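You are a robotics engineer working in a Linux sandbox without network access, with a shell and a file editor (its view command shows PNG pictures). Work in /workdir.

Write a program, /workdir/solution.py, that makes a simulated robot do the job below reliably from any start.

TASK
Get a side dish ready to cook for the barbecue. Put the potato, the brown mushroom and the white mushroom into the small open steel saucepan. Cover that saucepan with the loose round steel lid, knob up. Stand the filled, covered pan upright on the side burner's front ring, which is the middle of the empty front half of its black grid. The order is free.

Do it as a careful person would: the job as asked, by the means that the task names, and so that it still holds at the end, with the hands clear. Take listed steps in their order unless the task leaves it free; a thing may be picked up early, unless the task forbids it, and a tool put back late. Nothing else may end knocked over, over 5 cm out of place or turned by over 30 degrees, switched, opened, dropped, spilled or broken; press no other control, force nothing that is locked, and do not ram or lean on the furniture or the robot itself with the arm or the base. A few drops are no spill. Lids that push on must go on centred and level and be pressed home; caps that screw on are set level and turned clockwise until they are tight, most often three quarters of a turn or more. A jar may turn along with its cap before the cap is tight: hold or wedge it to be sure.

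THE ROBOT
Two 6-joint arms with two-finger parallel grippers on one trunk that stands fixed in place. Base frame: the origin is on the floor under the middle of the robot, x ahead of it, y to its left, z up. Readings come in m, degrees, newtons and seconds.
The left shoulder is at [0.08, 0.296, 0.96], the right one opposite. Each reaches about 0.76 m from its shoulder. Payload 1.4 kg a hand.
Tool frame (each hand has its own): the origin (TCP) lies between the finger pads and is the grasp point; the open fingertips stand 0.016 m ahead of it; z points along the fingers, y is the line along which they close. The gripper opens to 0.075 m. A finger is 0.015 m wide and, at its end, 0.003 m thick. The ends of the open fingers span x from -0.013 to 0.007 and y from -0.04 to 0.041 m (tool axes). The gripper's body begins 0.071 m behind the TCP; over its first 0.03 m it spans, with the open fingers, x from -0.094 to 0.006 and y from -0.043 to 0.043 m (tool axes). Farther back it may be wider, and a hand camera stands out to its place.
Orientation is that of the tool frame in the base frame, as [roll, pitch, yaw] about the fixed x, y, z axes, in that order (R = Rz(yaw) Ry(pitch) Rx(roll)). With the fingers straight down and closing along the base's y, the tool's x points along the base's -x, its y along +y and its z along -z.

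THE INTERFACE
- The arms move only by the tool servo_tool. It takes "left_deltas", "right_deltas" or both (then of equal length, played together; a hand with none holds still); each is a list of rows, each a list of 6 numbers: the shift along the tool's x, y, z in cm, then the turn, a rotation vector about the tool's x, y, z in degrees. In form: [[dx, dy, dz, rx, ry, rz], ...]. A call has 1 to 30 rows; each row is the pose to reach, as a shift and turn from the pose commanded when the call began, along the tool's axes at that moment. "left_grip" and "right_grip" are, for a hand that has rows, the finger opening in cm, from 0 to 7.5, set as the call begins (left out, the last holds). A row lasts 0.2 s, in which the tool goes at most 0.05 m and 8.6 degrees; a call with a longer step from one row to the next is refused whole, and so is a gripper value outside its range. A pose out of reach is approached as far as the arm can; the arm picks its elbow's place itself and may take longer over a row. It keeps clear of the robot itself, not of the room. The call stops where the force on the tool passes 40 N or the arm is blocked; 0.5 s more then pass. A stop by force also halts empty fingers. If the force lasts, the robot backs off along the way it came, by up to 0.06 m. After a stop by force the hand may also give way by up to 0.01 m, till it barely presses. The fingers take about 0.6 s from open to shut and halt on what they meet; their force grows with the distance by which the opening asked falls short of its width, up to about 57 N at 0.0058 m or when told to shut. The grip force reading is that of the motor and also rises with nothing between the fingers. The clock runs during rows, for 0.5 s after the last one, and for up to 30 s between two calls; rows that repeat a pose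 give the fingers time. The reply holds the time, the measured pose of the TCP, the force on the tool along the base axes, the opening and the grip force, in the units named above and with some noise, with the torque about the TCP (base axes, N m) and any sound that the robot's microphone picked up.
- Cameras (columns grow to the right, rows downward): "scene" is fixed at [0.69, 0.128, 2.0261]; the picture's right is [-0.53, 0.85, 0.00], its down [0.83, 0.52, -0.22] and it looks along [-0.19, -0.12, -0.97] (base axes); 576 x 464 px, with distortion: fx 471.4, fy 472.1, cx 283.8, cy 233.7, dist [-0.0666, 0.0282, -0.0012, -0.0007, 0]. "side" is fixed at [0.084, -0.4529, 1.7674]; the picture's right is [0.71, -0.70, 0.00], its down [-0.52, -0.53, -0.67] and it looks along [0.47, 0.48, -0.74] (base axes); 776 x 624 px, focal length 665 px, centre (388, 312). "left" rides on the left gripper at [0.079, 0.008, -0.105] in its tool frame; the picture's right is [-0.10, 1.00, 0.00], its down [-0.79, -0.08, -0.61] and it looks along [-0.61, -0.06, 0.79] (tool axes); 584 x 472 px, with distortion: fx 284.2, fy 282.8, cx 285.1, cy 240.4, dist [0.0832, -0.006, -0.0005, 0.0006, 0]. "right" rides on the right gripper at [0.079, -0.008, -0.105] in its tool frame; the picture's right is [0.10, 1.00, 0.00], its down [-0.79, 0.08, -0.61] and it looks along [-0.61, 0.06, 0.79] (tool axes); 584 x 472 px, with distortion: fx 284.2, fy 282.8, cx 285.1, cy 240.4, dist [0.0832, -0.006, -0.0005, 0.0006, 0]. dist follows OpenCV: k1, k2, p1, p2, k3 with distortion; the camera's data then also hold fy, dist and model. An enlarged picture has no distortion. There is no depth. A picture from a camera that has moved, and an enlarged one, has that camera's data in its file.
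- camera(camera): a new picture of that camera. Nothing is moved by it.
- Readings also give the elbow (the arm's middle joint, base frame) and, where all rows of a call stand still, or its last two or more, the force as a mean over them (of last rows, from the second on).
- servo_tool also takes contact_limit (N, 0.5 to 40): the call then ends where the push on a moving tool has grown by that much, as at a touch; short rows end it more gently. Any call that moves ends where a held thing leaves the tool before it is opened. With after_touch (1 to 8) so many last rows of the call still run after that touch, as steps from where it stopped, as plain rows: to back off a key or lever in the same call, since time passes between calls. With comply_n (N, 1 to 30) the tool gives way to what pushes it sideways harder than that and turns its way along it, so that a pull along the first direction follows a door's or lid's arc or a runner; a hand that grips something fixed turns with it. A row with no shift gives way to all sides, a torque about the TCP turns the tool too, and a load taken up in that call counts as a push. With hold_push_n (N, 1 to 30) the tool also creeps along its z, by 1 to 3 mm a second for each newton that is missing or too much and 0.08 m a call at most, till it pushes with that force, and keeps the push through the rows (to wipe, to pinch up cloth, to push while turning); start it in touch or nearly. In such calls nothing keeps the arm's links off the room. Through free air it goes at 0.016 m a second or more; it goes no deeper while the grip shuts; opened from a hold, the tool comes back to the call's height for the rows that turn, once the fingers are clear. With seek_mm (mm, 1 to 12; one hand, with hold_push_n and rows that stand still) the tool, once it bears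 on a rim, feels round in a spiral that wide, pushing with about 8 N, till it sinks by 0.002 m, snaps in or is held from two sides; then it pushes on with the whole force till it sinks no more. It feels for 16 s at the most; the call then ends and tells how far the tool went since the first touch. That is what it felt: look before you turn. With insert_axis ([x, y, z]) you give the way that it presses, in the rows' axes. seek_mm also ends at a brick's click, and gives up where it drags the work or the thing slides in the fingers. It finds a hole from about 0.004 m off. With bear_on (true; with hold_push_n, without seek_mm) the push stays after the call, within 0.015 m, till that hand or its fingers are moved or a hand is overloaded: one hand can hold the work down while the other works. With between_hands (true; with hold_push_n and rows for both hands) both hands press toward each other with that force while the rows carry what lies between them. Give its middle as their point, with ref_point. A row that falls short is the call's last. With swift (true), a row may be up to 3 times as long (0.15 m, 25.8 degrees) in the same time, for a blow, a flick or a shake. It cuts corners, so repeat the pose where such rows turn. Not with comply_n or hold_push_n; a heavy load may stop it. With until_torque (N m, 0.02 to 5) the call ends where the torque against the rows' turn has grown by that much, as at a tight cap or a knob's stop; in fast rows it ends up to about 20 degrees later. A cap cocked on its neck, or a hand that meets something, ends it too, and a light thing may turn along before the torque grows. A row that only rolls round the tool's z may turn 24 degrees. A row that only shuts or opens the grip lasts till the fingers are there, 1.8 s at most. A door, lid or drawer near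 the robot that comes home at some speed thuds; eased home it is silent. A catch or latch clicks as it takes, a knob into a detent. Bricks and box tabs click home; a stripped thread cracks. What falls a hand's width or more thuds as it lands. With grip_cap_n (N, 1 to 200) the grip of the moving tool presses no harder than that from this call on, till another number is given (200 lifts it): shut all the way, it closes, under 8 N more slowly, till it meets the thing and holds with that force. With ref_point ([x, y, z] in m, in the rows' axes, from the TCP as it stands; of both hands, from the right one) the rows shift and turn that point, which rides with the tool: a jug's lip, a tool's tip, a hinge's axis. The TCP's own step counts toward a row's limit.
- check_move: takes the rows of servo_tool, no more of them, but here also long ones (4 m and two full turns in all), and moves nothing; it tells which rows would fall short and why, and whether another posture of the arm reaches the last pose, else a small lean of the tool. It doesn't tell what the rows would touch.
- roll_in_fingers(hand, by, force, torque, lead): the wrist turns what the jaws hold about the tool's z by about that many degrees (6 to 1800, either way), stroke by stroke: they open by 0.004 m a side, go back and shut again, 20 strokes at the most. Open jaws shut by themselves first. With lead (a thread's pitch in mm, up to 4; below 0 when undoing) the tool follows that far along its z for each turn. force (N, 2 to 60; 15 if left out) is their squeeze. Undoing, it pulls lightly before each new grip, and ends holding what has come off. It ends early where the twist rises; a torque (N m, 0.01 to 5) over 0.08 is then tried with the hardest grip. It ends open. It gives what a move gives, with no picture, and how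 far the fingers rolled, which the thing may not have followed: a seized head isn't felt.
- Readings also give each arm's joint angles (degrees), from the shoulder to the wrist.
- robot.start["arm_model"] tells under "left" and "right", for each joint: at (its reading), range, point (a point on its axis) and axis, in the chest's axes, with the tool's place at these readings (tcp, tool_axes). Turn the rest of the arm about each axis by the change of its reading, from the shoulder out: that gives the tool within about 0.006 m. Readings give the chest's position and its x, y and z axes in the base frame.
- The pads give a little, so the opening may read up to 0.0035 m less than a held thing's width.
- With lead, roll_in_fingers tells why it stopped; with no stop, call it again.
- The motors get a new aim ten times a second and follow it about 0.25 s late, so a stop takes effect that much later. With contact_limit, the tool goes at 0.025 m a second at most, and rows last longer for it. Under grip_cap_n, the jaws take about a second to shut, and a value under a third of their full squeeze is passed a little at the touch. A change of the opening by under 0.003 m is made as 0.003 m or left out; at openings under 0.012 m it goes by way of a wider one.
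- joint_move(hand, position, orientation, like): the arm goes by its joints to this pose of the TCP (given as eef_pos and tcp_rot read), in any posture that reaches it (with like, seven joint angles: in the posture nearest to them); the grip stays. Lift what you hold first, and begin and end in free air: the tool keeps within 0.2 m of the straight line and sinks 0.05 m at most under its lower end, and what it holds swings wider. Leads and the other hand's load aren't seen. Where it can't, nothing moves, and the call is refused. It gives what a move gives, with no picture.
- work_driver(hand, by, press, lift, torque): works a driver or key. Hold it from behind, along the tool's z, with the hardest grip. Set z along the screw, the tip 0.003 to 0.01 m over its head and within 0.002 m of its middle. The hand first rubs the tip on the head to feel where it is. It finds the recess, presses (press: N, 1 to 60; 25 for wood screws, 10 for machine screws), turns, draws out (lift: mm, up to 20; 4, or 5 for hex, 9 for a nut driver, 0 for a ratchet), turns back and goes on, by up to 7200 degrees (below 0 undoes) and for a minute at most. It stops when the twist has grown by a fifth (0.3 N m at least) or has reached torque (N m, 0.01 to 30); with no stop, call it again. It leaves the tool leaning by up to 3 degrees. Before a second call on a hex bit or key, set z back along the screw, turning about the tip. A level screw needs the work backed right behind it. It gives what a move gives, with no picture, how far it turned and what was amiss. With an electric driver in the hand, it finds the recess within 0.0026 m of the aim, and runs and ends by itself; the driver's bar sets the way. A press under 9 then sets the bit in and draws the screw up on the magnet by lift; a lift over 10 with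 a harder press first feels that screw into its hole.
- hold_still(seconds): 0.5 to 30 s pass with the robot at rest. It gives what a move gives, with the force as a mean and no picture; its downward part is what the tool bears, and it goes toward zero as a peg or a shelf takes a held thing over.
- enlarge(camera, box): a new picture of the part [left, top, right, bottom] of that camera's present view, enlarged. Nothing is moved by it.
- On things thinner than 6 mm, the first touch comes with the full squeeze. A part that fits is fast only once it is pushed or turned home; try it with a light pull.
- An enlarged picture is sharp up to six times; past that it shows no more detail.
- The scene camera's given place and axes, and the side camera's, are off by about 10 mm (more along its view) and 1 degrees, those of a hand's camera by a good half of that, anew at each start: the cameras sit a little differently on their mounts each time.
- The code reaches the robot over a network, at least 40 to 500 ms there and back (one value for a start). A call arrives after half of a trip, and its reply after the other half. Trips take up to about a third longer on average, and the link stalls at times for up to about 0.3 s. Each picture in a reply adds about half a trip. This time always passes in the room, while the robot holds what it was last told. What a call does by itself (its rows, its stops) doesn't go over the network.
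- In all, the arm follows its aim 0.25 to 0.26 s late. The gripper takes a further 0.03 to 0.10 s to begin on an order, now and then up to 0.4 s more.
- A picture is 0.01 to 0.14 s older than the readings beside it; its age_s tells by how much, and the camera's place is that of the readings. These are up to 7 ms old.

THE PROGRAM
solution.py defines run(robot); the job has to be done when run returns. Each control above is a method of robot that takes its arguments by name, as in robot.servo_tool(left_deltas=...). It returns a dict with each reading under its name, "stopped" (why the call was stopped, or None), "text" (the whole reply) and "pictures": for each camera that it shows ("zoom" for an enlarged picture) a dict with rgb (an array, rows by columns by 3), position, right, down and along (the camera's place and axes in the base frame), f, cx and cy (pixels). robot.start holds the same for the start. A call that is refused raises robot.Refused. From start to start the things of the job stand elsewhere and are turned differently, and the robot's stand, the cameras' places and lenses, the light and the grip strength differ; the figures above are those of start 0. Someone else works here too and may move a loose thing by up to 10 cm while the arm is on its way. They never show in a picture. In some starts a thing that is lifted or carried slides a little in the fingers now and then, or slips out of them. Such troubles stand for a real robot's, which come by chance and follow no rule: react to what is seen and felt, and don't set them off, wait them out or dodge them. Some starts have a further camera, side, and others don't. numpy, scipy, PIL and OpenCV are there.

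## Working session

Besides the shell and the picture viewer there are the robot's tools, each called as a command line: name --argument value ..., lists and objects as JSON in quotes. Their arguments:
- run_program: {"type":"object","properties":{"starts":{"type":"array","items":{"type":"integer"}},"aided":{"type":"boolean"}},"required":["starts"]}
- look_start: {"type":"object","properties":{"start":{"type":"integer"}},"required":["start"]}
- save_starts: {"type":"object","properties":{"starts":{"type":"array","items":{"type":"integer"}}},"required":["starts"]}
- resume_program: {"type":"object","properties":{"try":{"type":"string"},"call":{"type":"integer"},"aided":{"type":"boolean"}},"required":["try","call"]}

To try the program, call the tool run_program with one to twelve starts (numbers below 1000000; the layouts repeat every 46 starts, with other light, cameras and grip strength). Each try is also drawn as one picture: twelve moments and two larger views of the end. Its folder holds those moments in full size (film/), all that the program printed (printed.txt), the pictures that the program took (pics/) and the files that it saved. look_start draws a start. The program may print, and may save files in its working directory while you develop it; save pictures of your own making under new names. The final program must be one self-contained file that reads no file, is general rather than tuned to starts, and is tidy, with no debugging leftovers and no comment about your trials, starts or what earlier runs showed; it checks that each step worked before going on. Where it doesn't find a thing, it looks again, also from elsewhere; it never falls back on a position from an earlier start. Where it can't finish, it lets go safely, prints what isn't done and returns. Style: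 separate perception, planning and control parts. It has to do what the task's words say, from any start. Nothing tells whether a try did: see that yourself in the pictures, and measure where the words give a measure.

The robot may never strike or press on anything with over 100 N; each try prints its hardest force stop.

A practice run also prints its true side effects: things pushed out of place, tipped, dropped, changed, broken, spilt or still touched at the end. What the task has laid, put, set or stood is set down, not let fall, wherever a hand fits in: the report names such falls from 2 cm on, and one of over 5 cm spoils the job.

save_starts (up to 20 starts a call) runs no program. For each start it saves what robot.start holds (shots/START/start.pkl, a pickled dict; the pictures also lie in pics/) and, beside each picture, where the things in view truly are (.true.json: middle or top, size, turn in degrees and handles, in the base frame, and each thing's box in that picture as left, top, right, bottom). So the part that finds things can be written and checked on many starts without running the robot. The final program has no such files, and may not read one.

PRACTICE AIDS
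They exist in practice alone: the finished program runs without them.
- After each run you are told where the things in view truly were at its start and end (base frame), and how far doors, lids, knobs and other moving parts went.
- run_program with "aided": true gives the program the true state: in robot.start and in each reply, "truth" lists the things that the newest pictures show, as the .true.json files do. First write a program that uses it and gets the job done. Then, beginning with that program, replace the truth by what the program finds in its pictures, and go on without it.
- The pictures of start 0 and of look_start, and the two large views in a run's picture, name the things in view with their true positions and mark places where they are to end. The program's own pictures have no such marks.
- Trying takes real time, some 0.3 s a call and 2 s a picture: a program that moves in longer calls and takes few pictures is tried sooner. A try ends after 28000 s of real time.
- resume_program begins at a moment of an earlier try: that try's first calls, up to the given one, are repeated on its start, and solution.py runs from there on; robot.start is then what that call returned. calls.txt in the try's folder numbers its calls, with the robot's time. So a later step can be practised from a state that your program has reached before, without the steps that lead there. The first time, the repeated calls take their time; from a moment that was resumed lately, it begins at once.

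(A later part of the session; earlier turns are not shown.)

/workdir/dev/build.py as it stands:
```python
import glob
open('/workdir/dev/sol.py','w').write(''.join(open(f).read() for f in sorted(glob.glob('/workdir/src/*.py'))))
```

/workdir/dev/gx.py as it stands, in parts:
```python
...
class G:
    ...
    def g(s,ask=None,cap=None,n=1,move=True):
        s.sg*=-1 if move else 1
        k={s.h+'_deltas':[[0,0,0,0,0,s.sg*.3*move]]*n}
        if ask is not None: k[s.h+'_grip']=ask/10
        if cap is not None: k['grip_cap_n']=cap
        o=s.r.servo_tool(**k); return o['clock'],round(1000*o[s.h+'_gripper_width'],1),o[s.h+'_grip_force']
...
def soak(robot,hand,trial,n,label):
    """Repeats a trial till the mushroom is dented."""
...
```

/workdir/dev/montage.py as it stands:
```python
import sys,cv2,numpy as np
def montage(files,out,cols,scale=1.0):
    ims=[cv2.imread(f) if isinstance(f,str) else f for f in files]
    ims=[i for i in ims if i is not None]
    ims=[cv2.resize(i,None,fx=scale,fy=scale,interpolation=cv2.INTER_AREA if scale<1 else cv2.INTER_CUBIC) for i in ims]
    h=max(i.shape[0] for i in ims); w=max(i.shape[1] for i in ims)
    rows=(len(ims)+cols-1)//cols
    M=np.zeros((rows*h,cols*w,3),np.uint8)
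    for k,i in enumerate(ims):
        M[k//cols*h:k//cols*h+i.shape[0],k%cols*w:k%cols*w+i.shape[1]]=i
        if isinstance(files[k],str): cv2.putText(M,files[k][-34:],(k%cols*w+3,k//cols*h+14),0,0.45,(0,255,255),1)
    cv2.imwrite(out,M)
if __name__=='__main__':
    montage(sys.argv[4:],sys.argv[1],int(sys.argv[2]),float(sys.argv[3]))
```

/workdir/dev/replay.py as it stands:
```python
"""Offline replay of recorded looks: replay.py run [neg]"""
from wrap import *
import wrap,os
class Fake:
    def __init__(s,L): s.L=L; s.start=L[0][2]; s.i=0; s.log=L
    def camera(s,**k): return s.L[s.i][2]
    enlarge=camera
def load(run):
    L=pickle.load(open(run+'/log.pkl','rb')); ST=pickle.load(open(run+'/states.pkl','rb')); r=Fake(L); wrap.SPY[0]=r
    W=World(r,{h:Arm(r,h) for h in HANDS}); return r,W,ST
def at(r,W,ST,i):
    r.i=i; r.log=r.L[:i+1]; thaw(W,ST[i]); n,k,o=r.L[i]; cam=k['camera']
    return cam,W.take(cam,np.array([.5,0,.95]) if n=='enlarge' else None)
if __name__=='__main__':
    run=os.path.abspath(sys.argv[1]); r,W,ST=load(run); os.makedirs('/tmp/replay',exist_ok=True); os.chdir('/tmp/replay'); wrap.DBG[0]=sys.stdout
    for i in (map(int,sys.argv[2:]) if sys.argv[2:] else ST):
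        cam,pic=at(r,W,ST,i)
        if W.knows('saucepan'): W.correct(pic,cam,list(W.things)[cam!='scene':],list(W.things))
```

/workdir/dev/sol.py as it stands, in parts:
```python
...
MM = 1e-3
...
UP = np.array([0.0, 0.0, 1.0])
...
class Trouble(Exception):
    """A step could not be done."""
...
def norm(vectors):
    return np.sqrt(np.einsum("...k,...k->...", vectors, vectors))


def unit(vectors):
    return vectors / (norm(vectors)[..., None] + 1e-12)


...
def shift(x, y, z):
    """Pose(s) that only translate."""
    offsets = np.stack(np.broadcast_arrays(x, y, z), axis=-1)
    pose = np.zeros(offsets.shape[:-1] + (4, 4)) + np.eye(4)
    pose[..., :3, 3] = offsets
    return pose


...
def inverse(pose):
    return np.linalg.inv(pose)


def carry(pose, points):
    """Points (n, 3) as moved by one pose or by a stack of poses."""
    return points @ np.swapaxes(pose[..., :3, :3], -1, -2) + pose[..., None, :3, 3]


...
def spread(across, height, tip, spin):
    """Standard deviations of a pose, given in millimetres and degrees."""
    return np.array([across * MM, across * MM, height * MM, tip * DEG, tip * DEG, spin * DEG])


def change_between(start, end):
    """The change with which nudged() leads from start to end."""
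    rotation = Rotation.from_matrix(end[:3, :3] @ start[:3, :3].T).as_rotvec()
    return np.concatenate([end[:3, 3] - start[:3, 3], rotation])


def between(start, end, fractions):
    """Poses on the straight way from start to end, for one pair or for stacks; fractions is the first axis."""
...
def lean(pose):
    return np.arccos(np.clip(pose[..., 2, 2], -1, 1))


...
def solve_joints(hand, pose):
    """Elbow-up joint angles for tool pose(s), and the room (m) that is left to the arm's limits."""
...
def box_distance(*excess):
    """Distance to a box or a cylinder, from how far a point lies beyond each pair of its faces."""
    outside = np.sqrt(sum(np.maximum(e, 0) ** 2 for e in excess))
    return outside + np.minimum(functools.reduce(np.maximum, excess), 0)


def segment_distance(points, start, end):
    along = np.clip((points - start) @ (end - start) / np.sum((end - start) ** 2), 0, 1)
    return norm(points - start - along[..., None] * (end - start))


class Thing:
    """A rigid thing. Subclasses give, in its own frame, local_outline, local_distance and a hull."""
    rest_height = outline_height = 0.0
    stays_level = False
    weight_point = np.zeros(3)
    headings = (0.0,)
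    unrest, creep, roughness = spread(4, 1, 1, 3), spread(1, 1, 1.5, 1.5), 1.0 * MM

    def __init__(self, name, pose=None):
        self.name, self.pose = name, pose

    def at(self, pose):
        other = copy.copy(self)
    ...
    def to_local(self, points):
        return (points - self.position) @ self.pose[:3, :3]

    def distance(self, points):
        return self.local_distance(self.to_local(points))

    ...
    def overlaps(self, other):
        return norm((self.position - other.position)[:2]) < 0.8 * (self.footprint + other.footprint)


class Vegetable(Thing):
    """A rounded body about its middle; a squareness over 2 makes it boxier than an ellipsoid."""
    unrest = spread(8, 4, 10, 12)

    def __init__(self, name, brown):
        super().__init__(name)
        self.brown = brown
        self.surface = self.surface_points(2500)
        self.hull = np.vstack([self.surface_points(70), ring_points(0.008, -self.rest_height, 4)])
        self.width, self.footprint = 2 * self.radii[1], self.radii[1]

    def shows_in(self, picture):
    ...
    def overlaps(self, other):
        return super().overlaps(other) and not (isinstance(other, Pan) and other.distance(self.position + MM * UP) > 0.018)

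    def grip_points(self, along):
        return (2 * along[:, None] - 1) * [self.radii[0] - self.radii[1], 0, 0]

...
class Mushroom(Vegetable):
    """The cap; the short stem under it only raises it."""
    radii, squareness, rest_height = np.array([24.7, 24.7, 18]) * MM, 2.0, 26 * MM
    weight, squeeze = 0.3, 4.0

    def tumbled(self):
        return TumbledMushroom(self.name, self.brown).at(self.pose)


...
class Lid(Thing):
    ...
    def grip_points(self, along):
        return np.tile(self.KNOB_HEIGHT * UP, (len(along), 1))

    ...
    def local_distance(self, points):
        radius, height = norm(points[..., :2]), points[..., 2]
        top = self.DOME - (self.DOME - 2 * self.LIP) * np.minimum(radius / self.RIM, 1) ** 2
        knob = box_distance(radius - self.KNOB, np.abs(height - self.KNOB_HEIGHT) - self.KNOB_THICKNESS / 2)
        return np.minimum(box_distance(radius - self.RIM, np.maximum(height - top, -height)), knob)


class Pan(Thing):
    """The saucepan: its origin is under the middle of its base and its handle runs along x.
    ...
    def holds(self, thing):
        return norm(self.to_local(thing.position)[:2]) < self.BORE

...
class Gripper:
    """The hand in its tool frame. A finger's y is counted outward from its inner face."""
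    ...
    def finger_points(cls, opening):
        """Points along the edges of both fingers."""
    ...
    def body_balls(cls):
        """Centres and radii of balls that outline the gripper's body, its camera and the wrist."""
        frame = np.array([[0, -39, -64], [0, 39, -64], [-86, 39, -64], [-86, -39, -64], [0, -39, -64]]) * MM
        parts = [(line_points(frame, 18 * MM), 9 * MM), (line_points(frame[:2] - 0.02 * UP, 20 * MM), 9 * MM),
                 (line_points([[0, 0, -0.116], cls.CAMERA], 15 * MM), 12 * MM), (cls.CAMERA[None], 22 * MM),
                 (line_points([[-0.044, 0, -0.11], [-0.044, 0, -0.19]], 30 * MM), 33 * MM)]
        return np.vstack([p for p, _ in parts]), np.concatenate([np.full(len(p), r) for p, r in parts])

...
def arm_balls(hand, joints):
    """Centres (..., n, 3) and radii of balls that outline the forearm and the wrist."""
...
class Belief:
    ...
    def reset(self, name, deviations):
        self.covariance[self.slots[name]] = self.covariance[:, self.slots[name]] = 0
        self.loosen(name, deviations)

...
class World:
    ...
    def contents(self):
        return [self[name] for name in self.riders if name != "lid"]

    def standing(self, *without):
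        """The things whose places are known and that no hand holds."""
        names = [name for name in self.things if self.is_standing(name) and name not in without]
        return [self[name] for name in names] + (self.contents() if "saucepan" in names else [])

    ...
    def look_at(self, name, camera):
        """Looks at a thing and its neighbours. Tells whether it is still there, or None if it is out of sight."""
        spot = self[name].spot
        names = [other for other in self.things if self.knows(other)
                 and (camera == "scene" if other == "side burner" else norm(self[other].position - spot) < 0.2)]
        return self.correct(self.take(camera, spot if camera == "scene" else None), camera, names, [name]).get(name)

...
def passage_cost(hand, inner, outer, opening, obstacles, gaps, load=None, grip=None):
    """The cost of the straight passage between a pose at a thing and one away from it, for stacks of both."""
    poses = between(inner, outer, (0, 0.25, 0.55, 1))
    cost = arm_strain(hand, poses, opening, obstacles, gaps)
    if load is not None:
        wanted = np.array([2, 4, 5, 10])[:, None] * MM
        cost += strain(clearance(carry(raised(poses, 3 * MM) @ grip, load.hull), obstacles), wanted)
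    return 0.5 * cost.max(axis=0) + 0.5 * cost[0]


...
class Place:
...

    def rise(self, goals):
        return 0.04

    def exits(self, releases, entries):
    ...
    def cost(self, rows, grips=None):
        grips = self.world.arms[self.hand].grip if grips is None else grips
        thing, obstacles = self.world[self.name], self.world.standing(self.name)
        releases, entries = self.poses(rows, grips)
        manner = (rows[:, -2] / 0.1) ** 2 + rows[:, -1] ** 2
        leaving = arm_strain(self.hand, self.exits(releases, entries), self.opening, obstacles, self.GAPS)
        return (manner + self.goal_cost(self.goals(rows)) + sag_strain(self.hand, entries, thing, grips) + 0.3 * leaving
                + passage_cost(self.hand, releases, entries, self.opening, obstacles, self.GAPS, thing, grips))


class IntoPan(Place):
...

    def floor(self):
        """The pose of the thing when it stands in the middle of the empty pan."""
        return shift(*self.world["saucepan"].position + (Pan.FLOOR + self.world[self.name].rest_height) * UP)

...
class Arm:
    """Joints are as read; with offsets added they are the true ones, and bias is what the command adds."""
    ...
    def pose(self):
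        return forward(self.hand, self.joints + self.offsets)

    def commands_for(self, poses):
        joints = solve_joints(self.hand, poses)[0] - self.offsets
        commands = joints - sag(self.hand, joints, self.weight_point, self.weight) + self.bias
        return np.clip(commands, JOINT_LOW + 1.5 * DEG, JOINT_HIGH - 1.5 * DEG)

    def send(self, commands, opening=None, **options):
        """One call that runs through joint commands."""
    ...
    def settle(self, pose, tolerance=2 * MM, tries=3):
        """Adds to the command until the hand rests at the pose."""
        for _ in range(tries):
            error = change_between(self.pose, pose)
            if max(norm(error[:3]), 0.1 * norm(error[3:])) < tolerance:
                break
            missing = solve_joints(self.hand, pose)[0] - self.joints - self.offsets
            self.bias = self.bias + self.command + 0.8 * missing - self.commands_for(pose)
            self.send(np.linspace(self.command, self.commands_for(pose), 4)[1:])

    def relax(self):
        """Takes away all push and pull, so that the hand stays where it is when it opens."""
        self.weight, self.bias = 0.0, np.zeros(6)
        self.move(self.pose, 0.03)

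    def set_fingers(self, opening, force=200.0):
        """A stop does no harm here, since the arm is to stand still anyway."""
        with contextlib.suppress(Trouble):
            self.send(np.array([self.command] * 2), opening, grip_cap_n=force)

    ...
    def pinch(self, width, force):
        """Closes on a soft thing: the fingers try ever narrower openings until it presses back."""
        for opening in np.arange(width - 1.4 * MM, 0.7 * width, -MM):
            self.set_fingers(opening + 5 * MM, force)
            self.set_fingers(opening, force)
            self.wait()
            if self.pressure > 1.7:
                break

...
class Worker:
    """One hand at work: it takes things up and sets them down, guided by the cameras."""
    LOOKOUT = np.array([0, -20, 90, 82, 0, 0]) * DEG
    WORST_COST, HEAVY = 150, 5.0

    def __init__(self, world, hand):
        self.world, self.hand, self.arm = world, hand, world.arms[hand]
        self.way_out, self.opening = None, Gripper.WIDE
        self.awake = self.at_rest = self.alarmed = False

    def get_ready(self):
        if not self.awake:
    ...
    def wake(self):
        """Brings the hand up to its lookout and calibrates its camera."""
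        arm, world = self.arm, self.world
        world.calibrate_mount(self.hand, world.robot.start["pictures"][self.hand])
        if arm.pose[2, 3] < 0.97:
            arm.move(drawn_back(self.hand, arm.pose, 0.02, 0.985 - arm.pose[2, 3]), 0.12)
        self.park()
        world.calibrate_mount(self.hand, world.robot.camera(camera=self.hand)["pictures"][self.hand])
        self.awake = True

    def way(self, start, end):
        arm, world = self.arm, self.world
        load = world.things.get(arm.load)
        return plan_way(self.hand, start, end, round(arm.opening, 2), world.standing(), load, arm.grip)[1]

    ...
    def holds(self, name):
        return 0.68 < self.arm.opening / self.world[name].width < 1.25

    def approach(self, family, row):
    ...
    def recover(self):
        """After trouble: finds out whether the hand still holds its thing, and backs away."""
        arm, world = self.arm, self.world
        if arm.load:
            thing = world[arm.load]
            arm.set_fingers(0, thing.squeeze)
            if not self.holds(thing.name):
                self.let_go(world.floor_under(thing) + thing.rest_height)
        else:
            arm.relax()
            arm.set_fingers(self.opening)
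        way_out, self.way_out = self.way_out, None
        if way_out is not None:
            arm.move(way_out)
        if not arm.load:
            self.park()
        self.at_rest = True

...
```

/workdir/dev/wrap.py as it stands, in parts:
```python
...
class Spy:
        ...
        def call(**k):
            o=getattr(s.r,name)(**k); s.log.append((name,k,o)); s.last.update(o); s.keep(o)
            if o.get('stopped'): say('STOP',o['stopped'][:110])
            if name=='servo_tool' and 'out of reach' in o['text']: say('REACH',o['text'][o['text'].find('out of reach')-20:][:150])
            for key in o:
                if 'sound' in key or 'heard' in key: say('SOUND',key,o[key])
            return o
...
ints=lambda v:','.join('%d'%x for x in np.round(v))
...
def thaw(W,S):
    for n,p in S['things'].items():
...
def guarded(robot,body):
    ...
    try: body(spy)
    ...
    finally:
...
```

```bash
cd /workdir; cat > dev/near.py <<'E'
"""near.py run call...: modelled gaps of the hand at a look."""
from replay import *
run=os.path.abspath(sys.argv[1]); r,W,ST=load(run)
for i in map(int,sys.argv[2:]):
    thaw(W,ST[i]); h=r.L[i][1]['camera']; a=W.arms[h]
    F=Gripper.finger_points(round(a.opening,3)); B,R=Gripper.body_balls(); A,AR=arm_balls(h,a.joints+a.offsets)
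    sets=dict(finger=(carry(a.pose,F),0*F[:,0]),body=(carry(a.pose,B),R),arm=(A,AR))
    if a.load: P=carry(W[a.load].pose,W[a.load].hull); sets['load']=(P,0*P[:,0])
    print(i,h,'tcp rel pan',ints(W['saucepan'].to_local(a.pose[:3,3])/MM),'tilt %.0f'%(180-lean(a.pose)/DEG),'yincl %.0f'%(np.arcsin(a.pose[2,1])/DEG),'open',a.opening,'joints',ints(a.joints/DEG),'off',ints(a.offsets/DEG*10))
    for t in W.standing():
        for k,(P,R) in sets.items():
            d=t.distance(P)-R; j=np.argmin(d)
            if d[j]<.02: print('   ',t.name,k,'%.1f'%(d[j]/MM),'tool',ints(carry(inverse(a.pose),P[j][None])[0]/MM),'local',ints(t.to_local(P[j])/MM))
E
python3 dev/near.py runs/016_start23 120 125 138 143 161 163; python3 dev/montage.py /tmp/m.png 2 1.0 runs/016_start23/look_120.jpg runs/016_start23/look_125.jpg runs/016_start23/look_143.jpg runs/016_start23/look_132.jpg; python3 - <<'E'
import pickle,numpy as np
L=pickle.load(open('runs/016_start23/log.pkl','rb'))
for i,(n,k,o) in enumerate(L):
    if n=='servo_tool' and (118<=i<=129 or 136<=i<=147): print(i,len(k.get('left_deltas',[])),o['left_eef_pos'],o['left_tcp_rot'],o['left_ft_force'],o['left_wrist_torque'],o['left_gripper_width'],o['left_grip_force'])
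E
```

```text
120 left tcp rel pan -2,-43,131 tilt 78 yincl -46 open 0.0466 joints -20,40,71,-6,-34,-39 off 5,4,-12,1,-15,1
    saucepan finger 19.6 tool 6,33,-16 local -12,-70,106
125 left tcp rel pan -4,-41,111 tilt 76 yincl -46 open 0.0459 joints -20,42,71,-5,-34,-39 off 5,4,-12,-1,-16,4
    saucepan finger 0.1 tool 6,33,-16 local -13,-67,86
    saucepan load 12.6 tool 8,18,-12 local -4,-58,95
138 left tcp rel pan 37,-17,129 tilt 66 yincl -46 open 0.0392 joints -32,33,73,10,0,-51 off 11,9,-11,-11,-22,-2
143 left tcp rel pan 34,-14,102 tilt 64 yincl -46 open 0.0392 joints -31,36,72,10,-4,-50 off 10,9,-11,-11,-24,-2
    saucepan finger 0.3 tool 7,33,-23 local 44,-50,86
    saucepan load 12.2 tool 16,10,-12 local 51,-24,92
161 left tcp rel pan 34,-15,88 tilt 52 yincl -6 open 0.0392 joints -35,50,39,41,4,-8 off 11,10,-12,-14,-26,-3
    saucepan finger 8.8 tool 6,-27,-8 local 59,-2,90
    saucepan load 5.6 tool 15,-17,-12 local 60,-15,85
    potato load 18.4 tool 15,8,22 local -40,33,25
163 left tcp rel pan 34,-15,79 tilt 50 yincl -6 open 0.0392 joints -36,53,33,45,4,-8 off 13,10,-13,-13,-29,-3
    saucepan finger 2.6 tool 6,-29,-16 local 65,-4,88
    saucepan load 5.3 tool 15,-22,-4 local 58,-7,73
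    potato load 14.4 tool 15,8,22 local -38,34,17
118 6 [0.6001, -0.0266, 1.0464] [-106.8, 41.5, -156.5] [-5.8, 1.9, -1.5] [-0.04, -0.02, 0.08] 0.0466 2.6
119 3 [0.602, -0.0221, 1.0462] [-106.8, 41.5, -156.4] [-5.7, 1.5, -1.1] [-0.02, -0.01, 0.08] 0.0466 2.9
121 9 [0.6035, -0.0225, 1.0266] [-109.7, 39.4, -158.0] [-6.9, 2.9, 0.8] [0.12, 0.01, 0.06] 0.0459 3.5
122 3 [0.6044, -0.0232, 1.0259] [-109.5, 39.6, -157.8] [-1.7, 0.5, 4.9] [0.13, 0.15, -0.05] 0.0459 2.8
123 3 [0.6044, -0.0237, 1.0254] [-109.4, 39.5, -157.7] [-3.3, 2.2, 7.1] [0.18, 0.2, 0.04] 0.0459 2.4
124 3 [0.6046, -0.0237, 1.025] [-109.3, 39.6, -157.7] [-1.7, 1.9, 8.1] [0.29, 0.11, 0.06] 0.0459 1.8
126 12 [0.6092, -0.0245, 1.0228] [-107.2, 41.9, -157.2] [-3.4, 3.7, 11.6] [0.25, 0.18, 0.06] 0.0414 13.9
127 3 [0.6101, -0.0246, 1.0277] [-106.0, 42.4, -156.9] [0.4, -0.1, 0.4] [-0.08, -0.04, -0.05] 0.0396 7.6
129 2 [0.6105, -0.0242, 1.0281] [-105.9, 42.4, -156.7] [1.2, -1.0, 0.1] [0.05, 0.0, -0.01] 0.0396 7.6
136 6 [0.5695, -0.0598, 1.0378] [-122.2, 34.7, -141.0] [0.9, -1.4, -1.4] [0.05, -0.09, -0.01] 0.0392 6.4
137 3 [0.5675, -0.0581, 1.0455] [-121.6, 34.5, -141.0] [4.5, -3.7, 1.2] [0.11, 0.06, 0.04] 0.0392 7.0
139 8 [0.567, -0.0552, 1.026] [-123.6, 32.4, -144.9] [-6.9, 3.1, -0.8] [-0.07, -0.05, 0.07] 0.0392 7.0
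140 3 [0.5691, -0.0566, 1.0203] [-124.1, 32.7, -145.5] [-0.4, -0.6, 2.2] [0.01, 0.09, 0.11] 0.0392 6.0
141 3 [0.5707, -0.0575, 1.0197] [-124.0, 32.8, -145.4] [0.0, 0.4, 2.5] [0.07, 0.09, 0.02] 0.0392 6.5
142 3 [0.5715, -0.0581, 1.019] [-123.8, 32.9, -145.4] [-5.9, 3.6, 1.9] [0.12, 0.03, 0.07] 0.0392 6.1
144 10 [0.5761, -0.0635, 1.0197] [-119.2, 35.2, -143.3] [-4.6, 4.1, 6.3] [0.22, 0.18, -0.03] 0.0392 5.7
145 3 [0.5762, -0.063, 1.0187] [-119.4, 35.3, -143.3] [-0.5, 1.0, 11.7] [0.38, 0.23, 0.04] 0.0392 4.5
146 3 [0.5785, -0.0653, 1.0273] [-116.7, 35.7, -141.9] [-0.1, -0.3, 1.1] [-0.08, -0.07, -0.03] 0.0392 6.4
```

View /tmp/m.png

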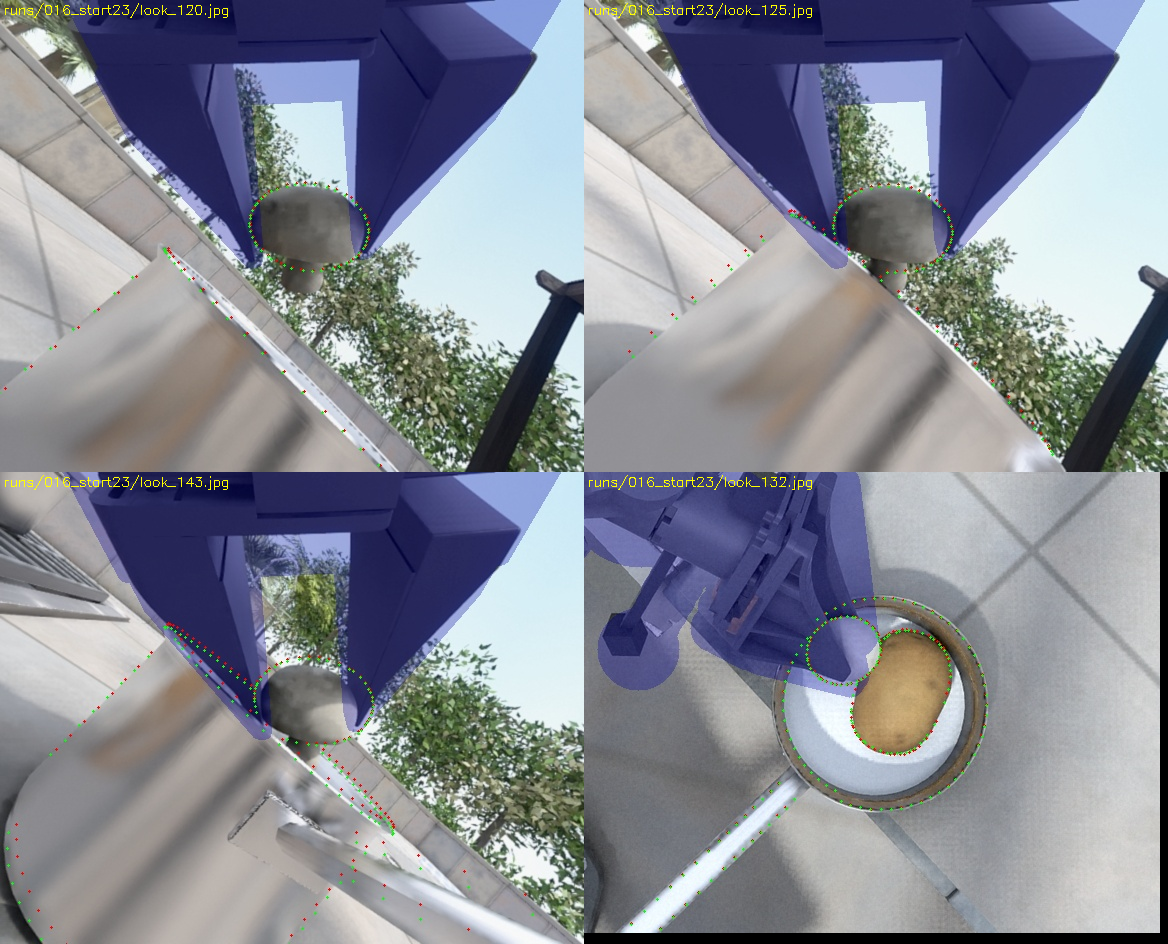

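```bash
cd /workdir && python3 - <<'E'
def sub(p,old,new,cnt=1):
    s=open(p).read(); assert s.count(old)>=1,(p,old); open(p,'w').write(s.replace(old,new) if cnt==0 else s.replace(old,new,cnt))
B,D,E,F,G=('src/%s.py'%n for n in('b_shapes','d_world','e_planning','f_control','g_job'))
# solid pan / thick-walled hollow
sub(B,'''        radius, height = norm(points[..., :2]), points[..., 2]
        parts = [box_distance(np.abs(radius - (self.BORE + self.RIM) / 2) - (self.RIM - self.BORE) / 2,
                              np.abs(height - self.HEIGHT / 2) - self.HEIGHT / 2),
                 box_distance(radius - self.WALL, np.abs(height) - self.FLOOR)]
        parts += [segment_distance(points, *self.HANDLE[k:k + 2]) - self.HANDLE_WIDTH / 2 for k in (0, 1)]
        return np.minimum.reduce(parts + ([self.lid.distance(points)] if self.lid else []))
''','''        parts = [self.body_distance(norm(points[..., :2]), points[..., 2])]
        parts += [segment_distance(points, *self.HANDLE[k:k + 2]) - self.HANDLE_WIDTH / 2 for k in (0, 1)]
        return np.minimum.reduce(parts + ([self.lid.distance(points)] if self.lid else []))

    def body_distance(self, radius, height):
        return box_distance(radius - self.RIM, height - self.HEIGHT)


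class HollowPan(Pan):
    """The pan for a hand that goes into it; its wall counts as so thick that no part of the hand passes through."""

    def body_distance(self, radius, height):
        wall = box_distance(np.maximum(self.BORE - radius, radius - self.RIM - 0.014), height - self.HEIGHT)
        return np.minimum(wall, box_distance(radius - self.WALL, height - self.FLOOR))
''')
sub(B,'''        return super().overlaps(other) and not (isinstance(other, Pan) and other.distance(self.position + MM * UP) > 0.018)
''','''        inside = isinstance(other, Pan) and norm((self.position - other.position)[:2]) < Pan.BORE - 0.018
        return super().overlaps(other) and not inside
''')
sub(B,'''    unrest = spread(8, 4, 10, 12)
''','''    unrest, creep = spread(8, 4, 10, 12), Thing.creep * [1, 0.25, 1, 1, 1, 1]
''')
sub(B,'''    weight, squeeze = 0.3, 4.0
''','''    weight, squeeze, soft_width = 0.3, 1.0, 2 * radii[1]
''')
sub(B,'''    stays_level = False
''','''    stays_level, soft_width = False, None
''')
sub(E,'''    poses = between(inner, outer, (0, 0.25, 0.55, 1))
''','''    poses = between(inner, outer, (0, 0.18, 0.38, 0.58, 0.78, 1))
''')
sub(E,"np.array([2, 4, 5, 10])[:, None] * MM","np.array([2, 4, 4, 5, 6, 10])[:, None] * MM")
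sub(E,'''        thing, obstacles = self.world[self.name], self.world.standing(self.name)
''','''        thing, obstacles = self.world[self.name], self.obstacles()
''')
sub(E,'''    def rise(self, goals):
        return 0.04
''','''    def obstacles(self):
        return self.world.standing(self.name)

    def rise(self, goals):
        return 0.04
''')
sub(E,'''    def floor(self):
''','''    def obstacles(self):
        hollow = HollowPan("saucepan", self.world["saucepan"].pose)
        return self.world.standing(self.name, "saucepan") + [hollow] + self.world.contents()

    def floor(self):
''')
sub(F,'''        """Adds to the command until the hand rests at the pose."""
        for _ in range(tries):
            error = change_between(self.pose, pose)
            if max(norm(error[:3]), 0.1 * norm(error[3:])) < tolerance:
                break
            missing = solve_joints(self.hand, pose)[0] - self.joints - self.offsets
            self.bias = self.bias + self.command + 0.8 * missing - self.commands_for(pose)
            self.send(np.linspace(self.command, self.commands_for(pose), 4)[1:])
''','''        """Adds to the command until the hand rests at the pose, unless something is in its way."""
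        for _ in range(tries):
            start, error = self.pose, change_between(self.pose, pose)
            if max(norm(error[:3]), 0.1 * norm(error[3:])) < tolerance:
                break
            missing = solve_joints(self.hand, pose)[0] - self.joints - self.offsets
            self.bias = self.bias + self.command + 0.8 * missing - self.commands_for(pose)
            self.send(np.linspace(self.command, self.commands_for(pose), 4)[1:])
            if norm(error[:3]) > 0.011 and change_between(start, self.pose)[:3] @ unit(error[:3]) < 0.0015:
                self.relax(self.weight)
                raise Trouble(f"the {self.hand} hand has met something")
''')
sub(F,'''    def relax(self):
        """Takes away all push and pull, so that the hand stays where it is when it opens."""
        self.weight, self.bias = 0.0, np.zeros(6)
''','''    def relax(self, weight=0.0):
        """Takes away all push and pull but that for a weight, so that the hand stays where it is."""
        self.weight, self.bias = weight, np.zeros(6)
''')
sub(F,"opening + 5 * MM","opening + 6 * MM")
sub(G,'''        return 0.68 < self.arm.opening / self.world[name].width < 1.25
''','''        """Whether the fingers press on something of the thing's width; a slack grip is tightened once."""
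        arm, thing = self.arm, self.world[name]
        if arm.pressure < self.SLACK:
            arm.set_fingers(arm.opening - 3 * MM, thing.squeeze)
            arm.wait()
        return arm.pressure >= self.SLACK and 0.68 < arm.opening / thing.width < 1.25
''')
sub(G,"WORST_COST, HEAVY = 150, 5.0","WORST_COST, HEAVY, SLACK = 150, 5.0, 0.7")
sub(G,'''        arm, world = self.arm, self.world
        arm.set_fingers(0, world[name].squeeze)
        if not self.holds(name):
            raise Trouble(f"the fingers did not close on the {name}")
        arm.grip, arm.load = inverse(arm.pose) @ world[name].pose, name
        world.belief.reset(name, spread(3, 3, 3, 3))
        world.look_at(name, self.hand)
''','''        """Closes the fingers, which centres the thing between them."""
        arm, world, thing = self.arm, self.world, self.world[name]
        if thing.soft_width:
            arm.pinch(thing.soft_width, thing.squeeze)
        else:
            arm.set_fingers(0, thing.squeeze)
        if not self.holds(name):
            raise Trouble(f"the fingers did not close on the {name}")
        grip = inverse(arm.pose) @ thing.pose
        held_point = min(carry(grip, thing.grip_points(np.linspace(0, 1, 21))), key=norm)
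        arm.grip, arm.load = shift(0, -held_point[1], 0) @ grip, name
        world.belief.reset(name, 2.5 * thing.creep)
        world.look_at(name, self.hand)
''')
sub(G,'''            arm.set_fingers(0, thing.squeeze)
            if not self.holds(thing.name):''','''            arm.wait(1.5)
            if not self.holds(thing.name):''')
E
python3 dev/build.py; cat > solution.py <<'E'
import sys; sys.path.insert(0,'/workdir/dev')
from gx import *
from wrap import *
def body(robot):
    hand='left'
    robot.start.update(robot.hold_still(seconds=.5))
    arm=sol.Arm(robot,hand); N=[]
    old=arm.wait
    def wait(*a): old(*a); N[-1]+=1
    arm.wait=wait
    def trial(g):
        N.append(0); arm.set_fingers(.071); arm.pinch(.0494,1.0); return [(N[-1],round(arm.opening*1000,1),arm.pressure),g.g(move=False)]
    sol.print=lambda *a:None
    soak(robot,hand,trial,110,'a'); print(np.bincount(N))
def run(robot): guarded(robot,body)
E
```

```text
(no output)
```

resume_program --try "016_start1" --call 63 --aided true

```text
start 1: the program ran to its end; ended at 290 s after 85 calls; force stops 0; side effects: mushroom broken; mushroom is still touched; picture: runs/037_start1/film.png
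truly, at the start (base frame, m): mushroom middle [0.578, 0.038, 0.942], turned -90.0 degrees; small saucepan middle [0.453, -0.022, 0.986], turned 148.0 degrees; mushroom middle [0.646, -0.005, 0.942], turned -90.0 degrees; potato middle [0.464, -0.236, 0.946], turned 5.0 degrees; small saucepan lid middle [0.529, -0.397, 0.939], turned -68.0 degrees; front ring top [0.783, 0.187, 0.948], turned -122.0 degrees; side burner igniter button middle [0.651, 0.299, 0.828], slid to -0.0 (shut 0.0, open 0.005); rear ring knob middle [0.606, 0.253, 0.766], turned to 0.0 degrees (shut 0.0, open 180.0)
truly, at the end (base frame, m): mushroom middle [0.579, 0.037, 0.942], turned -91.0 degrees; small saucepan middle [0.453, -0.022, 0.986], turned 148.0 degrees; mushroom middle [0.646, -0.005, 0.942], turned -90.0 degrees; potato middle [0.529, -0.09, 0.95], turned 14.0 degrees; small saucepan lid middle [0.529, -0.397, 0.939], turned -68.0 degrees; front ring top [0.783, 0.187, 0.948], turned -122.0 degrees; rear ring knob middle [0.606, 0.253, 0.766], turned to 0.0 degrees (shut 0.0, open 180.0); side burner igniter button middle [0.651, 0.299, 0.828], slid to -0.0 (shut 0.0, open 0.005); pan support middle [0.937, 0.103, 0.911], turned -122.0 degrees; front ring knob middle [0.671, 0.359, 0.761], turned to 0.0 degrees (shut 0.0, open 180.0); side burner drip tray middle [0.795, 0.191, 0.65], slid to 0.0 (shut 0.0, open 0.36)
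truly, parts that move: side burner igniter button slides from 0 (shut) to 5 (open) mm: -0 at the start, -0 to -0 on the way, -0 at the end; rear ring knob turns from 0 (shut) to 180 (open) degrees: 0 at the start, 0 to 0 on the way, 0 at the end; front ring knob turns from 0 (shut) to 180 (open) degrees: 0 at the start, 0 to 0 on the way, 0 at the end; side burner drip tray slides from 0 (shut) to 360 (open) mm: 0 at the start, 0 to 0 on the way, 0 at the end
11 STOP stopped in row 1 (left hand): the held thing left the tool; the commanded pose is now the measured one
19 STOP stopped in row 2 (left hand): the held thing left the tool; the commanded pose is now the measured one
25 STOP stopped in row 2 (left hand): the held thing left the tool; the commanded pose is now the measured one
29 STOP stopped in row 2 (left hand): the held thing left the tool; the commanded pose is now the measured one
45 STOP stopped in row 2 (left hand): the held thing left the tool; the commanded pose is now the measured one
a trials 7 DENT w0 48.74545454545455 force pct [1.5 1.7 2.8 3.4 4.  5.  5.3] max seen 5.4
  
   [(1, 47.2, 2.2), (188.4, 47.2, 3.4)]
   [(1, 46.6, 3.5), (198.3, 46.6, 3.9)]
   [(7, 41.6, 5.4), (235.4, 41.6, 5.3)]
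   [(5, 43.2, 1.8), (259.8, 43.2, 1.5)]
   [(6, 42.7, 2.5), (289.5, 42.7, 2.3)]
[0 4 0 0 0 1 1 1]
cpu 0 clock 289.5 calls 86
```

```bash
cd /workdir; python3 - <<'E'
import pickle,numpy as np
L=pickle.load(open('runs/037_start1/log.pkl','rb')); t=0
for i,(n,k,o) in enumerate(L[:52]):
    if 'clock' in o: print(i,n[:5],k.get('left_grip'),k.get('grip_cap_n'),'dt %.1f'%(o['clock']-t),'w %.1f'%(1000*o['left_gripper_width']),'f',o['left_grip_force'],(o.get('stopped') or '')[:60]); t=o['clock']
E
```

```text
0 start None None dt 165.2 w 70.9 f 0.0 
1 hold_ None None dt 0.0 w 70.9 f 0.0 
2 servo 7.1 200.0 dt 1.3 w 70.9 f 0.0 
3 servo 5.4 1.0 dt 2.8 w 52.0 f 0.1 
4 servo 4.8 1.0 dt 1.7 w 46.6 f 3.3 
5 hold_ None None dt 1.4 w 46.6 f 3.1 
6 servo None None dt 1.1 w 46.6 f 3.2 
7 servo 7.1 200.0 dt 1.4 w 70.7 f 0.0 
8 servo 5.4 1.0 dt 2.2 w 51.7 f 0.1 
9 servo 4.8 1.0 dt 1.3 w 47.9 f 9.0 
10 hold_ None None dt 1.3 w 46.6 f 4.2 
11 servo None None dt 1.2 w 46.6 f 4.2 stopped in row 1 (left hand): the held thing left the tool; 
12 servo 7.1 200.0 dt 1.5 w 70.6 f 0.0 
13 servo 5.4 1.0 dt 2.2 w 52.6 f 0.1 
14 servo 4.8 1.0 dt 1.5 w 47.2 f 3.1 
15 hold_ None None dt 1.3 w 47.2 f 2.2 
16 servo None None dt 1.0 w 47.2 f 3.4 
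17 servo 7.1 200.0 dt 1.5 w 71.1 f 0.1 
18 servo 5.4 1.0 dt 2.8 w 51.8 f 0.1 
19 servo 4.8 1.0 dt 2.1 w 49.0 f 0.0 stopped in row 2 (left hand): the held thing left the tool; 
20 joint None None dt 1.0 w 46.6 f 4.1 
21 hold_ None None dt 1.4 w 46.6 f 3.5 
22 servo None None dt 1.1 w 46.6 f 3.9 
23 servo 7.1 200.0 dt 1.5 w 70.6 f 0.1 
24 servo 5.4 1.0 dt 2.3 w 52.6 f 0.1 
25 servo 4.8 1.0 dt 1.7 w 47.5 f 0.3 stopped in row 2 (left hand): the held thing left the tool; 
26 joint None None dt 1.0 w 47.9 f 2.2 
27 hold_ None None dt 1.4 w 47.9 f 1.4 
28 servo 5.3 1.0 dt 1.5 w 52.7 f 0.2 
29 servo 4.7 1.0 dt 1.5 w 41.9 f 8.0 stopped in row 2 (left hand): the held thing left the tool; 
30 joint None None dt 1.0 w 47.2 f 0.0 
31 hold_ None None dt 1.5 w 47.2 f 0.1 
32 servo 5.2 1.0 dt 1.2 w 52.0 f 0.0 
33 servo 4.6 1.0 dt 1.7 w 45.2 f 0.1 
34 hold_ None None dt 1.3 w 45.2 f 0.0 
35 servo 5.1 1.0 dt 1.5 w 51.1 f 0.1 
36 servo 4.5 1.0 dt 1.3 w 45.2 f 0.0 
37 hold_ None None dt 1.4 w 45.2 f 0.0 
38 servo 5.0 1.0 dt 1.7 w 50.0 f 0.0 
39 servo 4.3999999999999995 1.0 dt 1.2 w 44.3 f 0.9 
40 hold_ None None dt 1.4 w 44.3 f 1.2 
41 servo 4.8999999999999995 1.0 dt 1.4 w 49.1 f 0.0 
42 servo 4.3 1.0 dt 1.5 w 43.6 f 0.8 
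43 hold_ None None dt 1.4 w 43.6 f 1.2 
44 servo 4.8 1.0 dt 1.4 w 48.4 f 0.0 
45 servo 4.199999999999999 1.0 dt 1.7 w 41.6 f 5.4 stopped in row 2 (left hand): the held thing left the tool; 
46 joint None None dt 1.0 w 41.6 f 5.3 
47 hold_ None None dt 1.5 w 41.6 f 5.4 
48 servo None None dt 1.1 w 41.6 f 5.3 
49 servo 7.1 200.0 dt 1.5 w 70.6 f 0.0 
50 servo 5.4 1.0 dt 2.0 w 52.6 f 0.1 
51 servo 4.8 1.0 dt 1.3 w 48.6 f 0.1 
```

```bash
cd /workdir && ls && ls dev src && wc -l src/*.py && cat dev/stub.py && cat dev/gx.py && cat solution.py
```

```text
dev
pics
runs
shots
solution.py
src
start0
dev:
__pycache__
build.py
cal10.pkl
chain.py
det0.py
det1.py
det2.py
det3.py
det4.py
det5.py
det6.py
err1.py
err2.py
fing0.py
fing1.py
fit0.py
fit1.py
grips.py
griptrace.py
gx.py
kin0.py
lib.py
lidfit.py
lidtrace.py
meas1.py
meas2.py
montage.py
near.py
neg.py
ortho.py
panfit.py
pantrace.py
pl0.py
pl1.py
pl2.py
pl3.py
pl4.py
pl5.py
reach1.py
reach2.py
replay.py
sol.py
stiff.py
stub.py
sweep.py
table.py
trace.py
util.py
wrap.py

src:
a_geometry.py
b_shapes.py
c_vision.py
d_world.py
e_planning.py
f_control.py
g_job.py
  171 src/a_geometry.py
  424 src/b_shapes.py
  300 src/c_vision.py
  288 src/d_world.py
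  349 src/e_planning.py
  111 src/f_control.py
  344 src/g_job.py
 1987 total
import sys; sys.path.insert(0,'/workdir/dev')
from wrap import *
def run(robot): guarded(robot,sol.run)
import pickle
class G:
    def __init__(s,robot,hand): s.r,s.h,s.sg=robot,hand,1
    def g(s,ask=None,cap=None,n=1,move=True):
        s.sg*=-1 if move else 1
        k={s.h+'_deltas':[[0,0,0,0,0,s.sg*.3*move]]*n}
        if ask is not None: k[s.h+'_grip']=ask/10
        if cap is not None: k['grip_cap_n']=cap
        o=s.r.servo_tool(**k); return o['clock'],round(1000*o[s.h+'_gripper_width'],1),o[s.h+'_grip_force']
    def trial(s,wide,ask,cap,more=2,open_cap=200):
        t0=s.g(wide,open_cap,1,False)[0]; a=[s.g(ask,cap)]+[s.g() for _ in range(more)]
        return [(round(t-t0,1),w,f) for t,w,f in a]
def show(a): return '>'.join('%.1f/%.1f'%x[1:] for x in a)
def soak(robot,hand,trial,n,label):
    """Repeats a trial till the mushroom is dented."""
    import numpy as np
    g=G(robot,hand); L=[]; w0=None; miss=0
    for k in range(n):
        a=trial(g); L.append(a); w,f=a[-1][1:]
        c=w+f/2.2 if f>.7 else None
        if c is not None and k<6: w0=c if w0 is None else max(w0,c)
        bad=w0 is not None and (c<w0-1.6 if c is not None else w<w0-1.6)
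        miss=miss+1 if bad else 0
        if miss>=3: break
    F=np.array([a[-1][2] for a in L]); print(label,'trials',len(L),'DENT' if miss>=3 else 'ok','w0',w0,'force pct',np.percentile(F,[0,5,25,50,75,95,100]).round(1),'max seen',max(x[2] for a in L for x in a))
    if miss>=3: print('  ',*[str(a) for a in L[-5:]],sep='\n   ')
    pickle.dump(L,open('soak_%s.pkl'%label,'wb')); return miss<3
import sys; sys.path.insert(0,'/workdir/dev')
from gx import *
from wrap import *
def body(robot):
    hand='left'
    robot.start.update(robot.hold_still(seconds=.5))
    arm=sol.Arm(robot,hand); N=[]
    old=arm.wait
    def wait(*a): old(*a); N[-1]+=1
    arm.wait=wait
    def trial(g):
        N.append(0); arm.set_fingers(.071); arm.pinch(.0494,1.0); return [(N[-1],round(arm.opening*1000,1),arm.pressure),g.g(move=False)]
    sol.print=lambda *a:None
    soak(robot,hand,trial,110,'a'); print(np.bincount(N))
def run(robot): guarded(robot,body)
```

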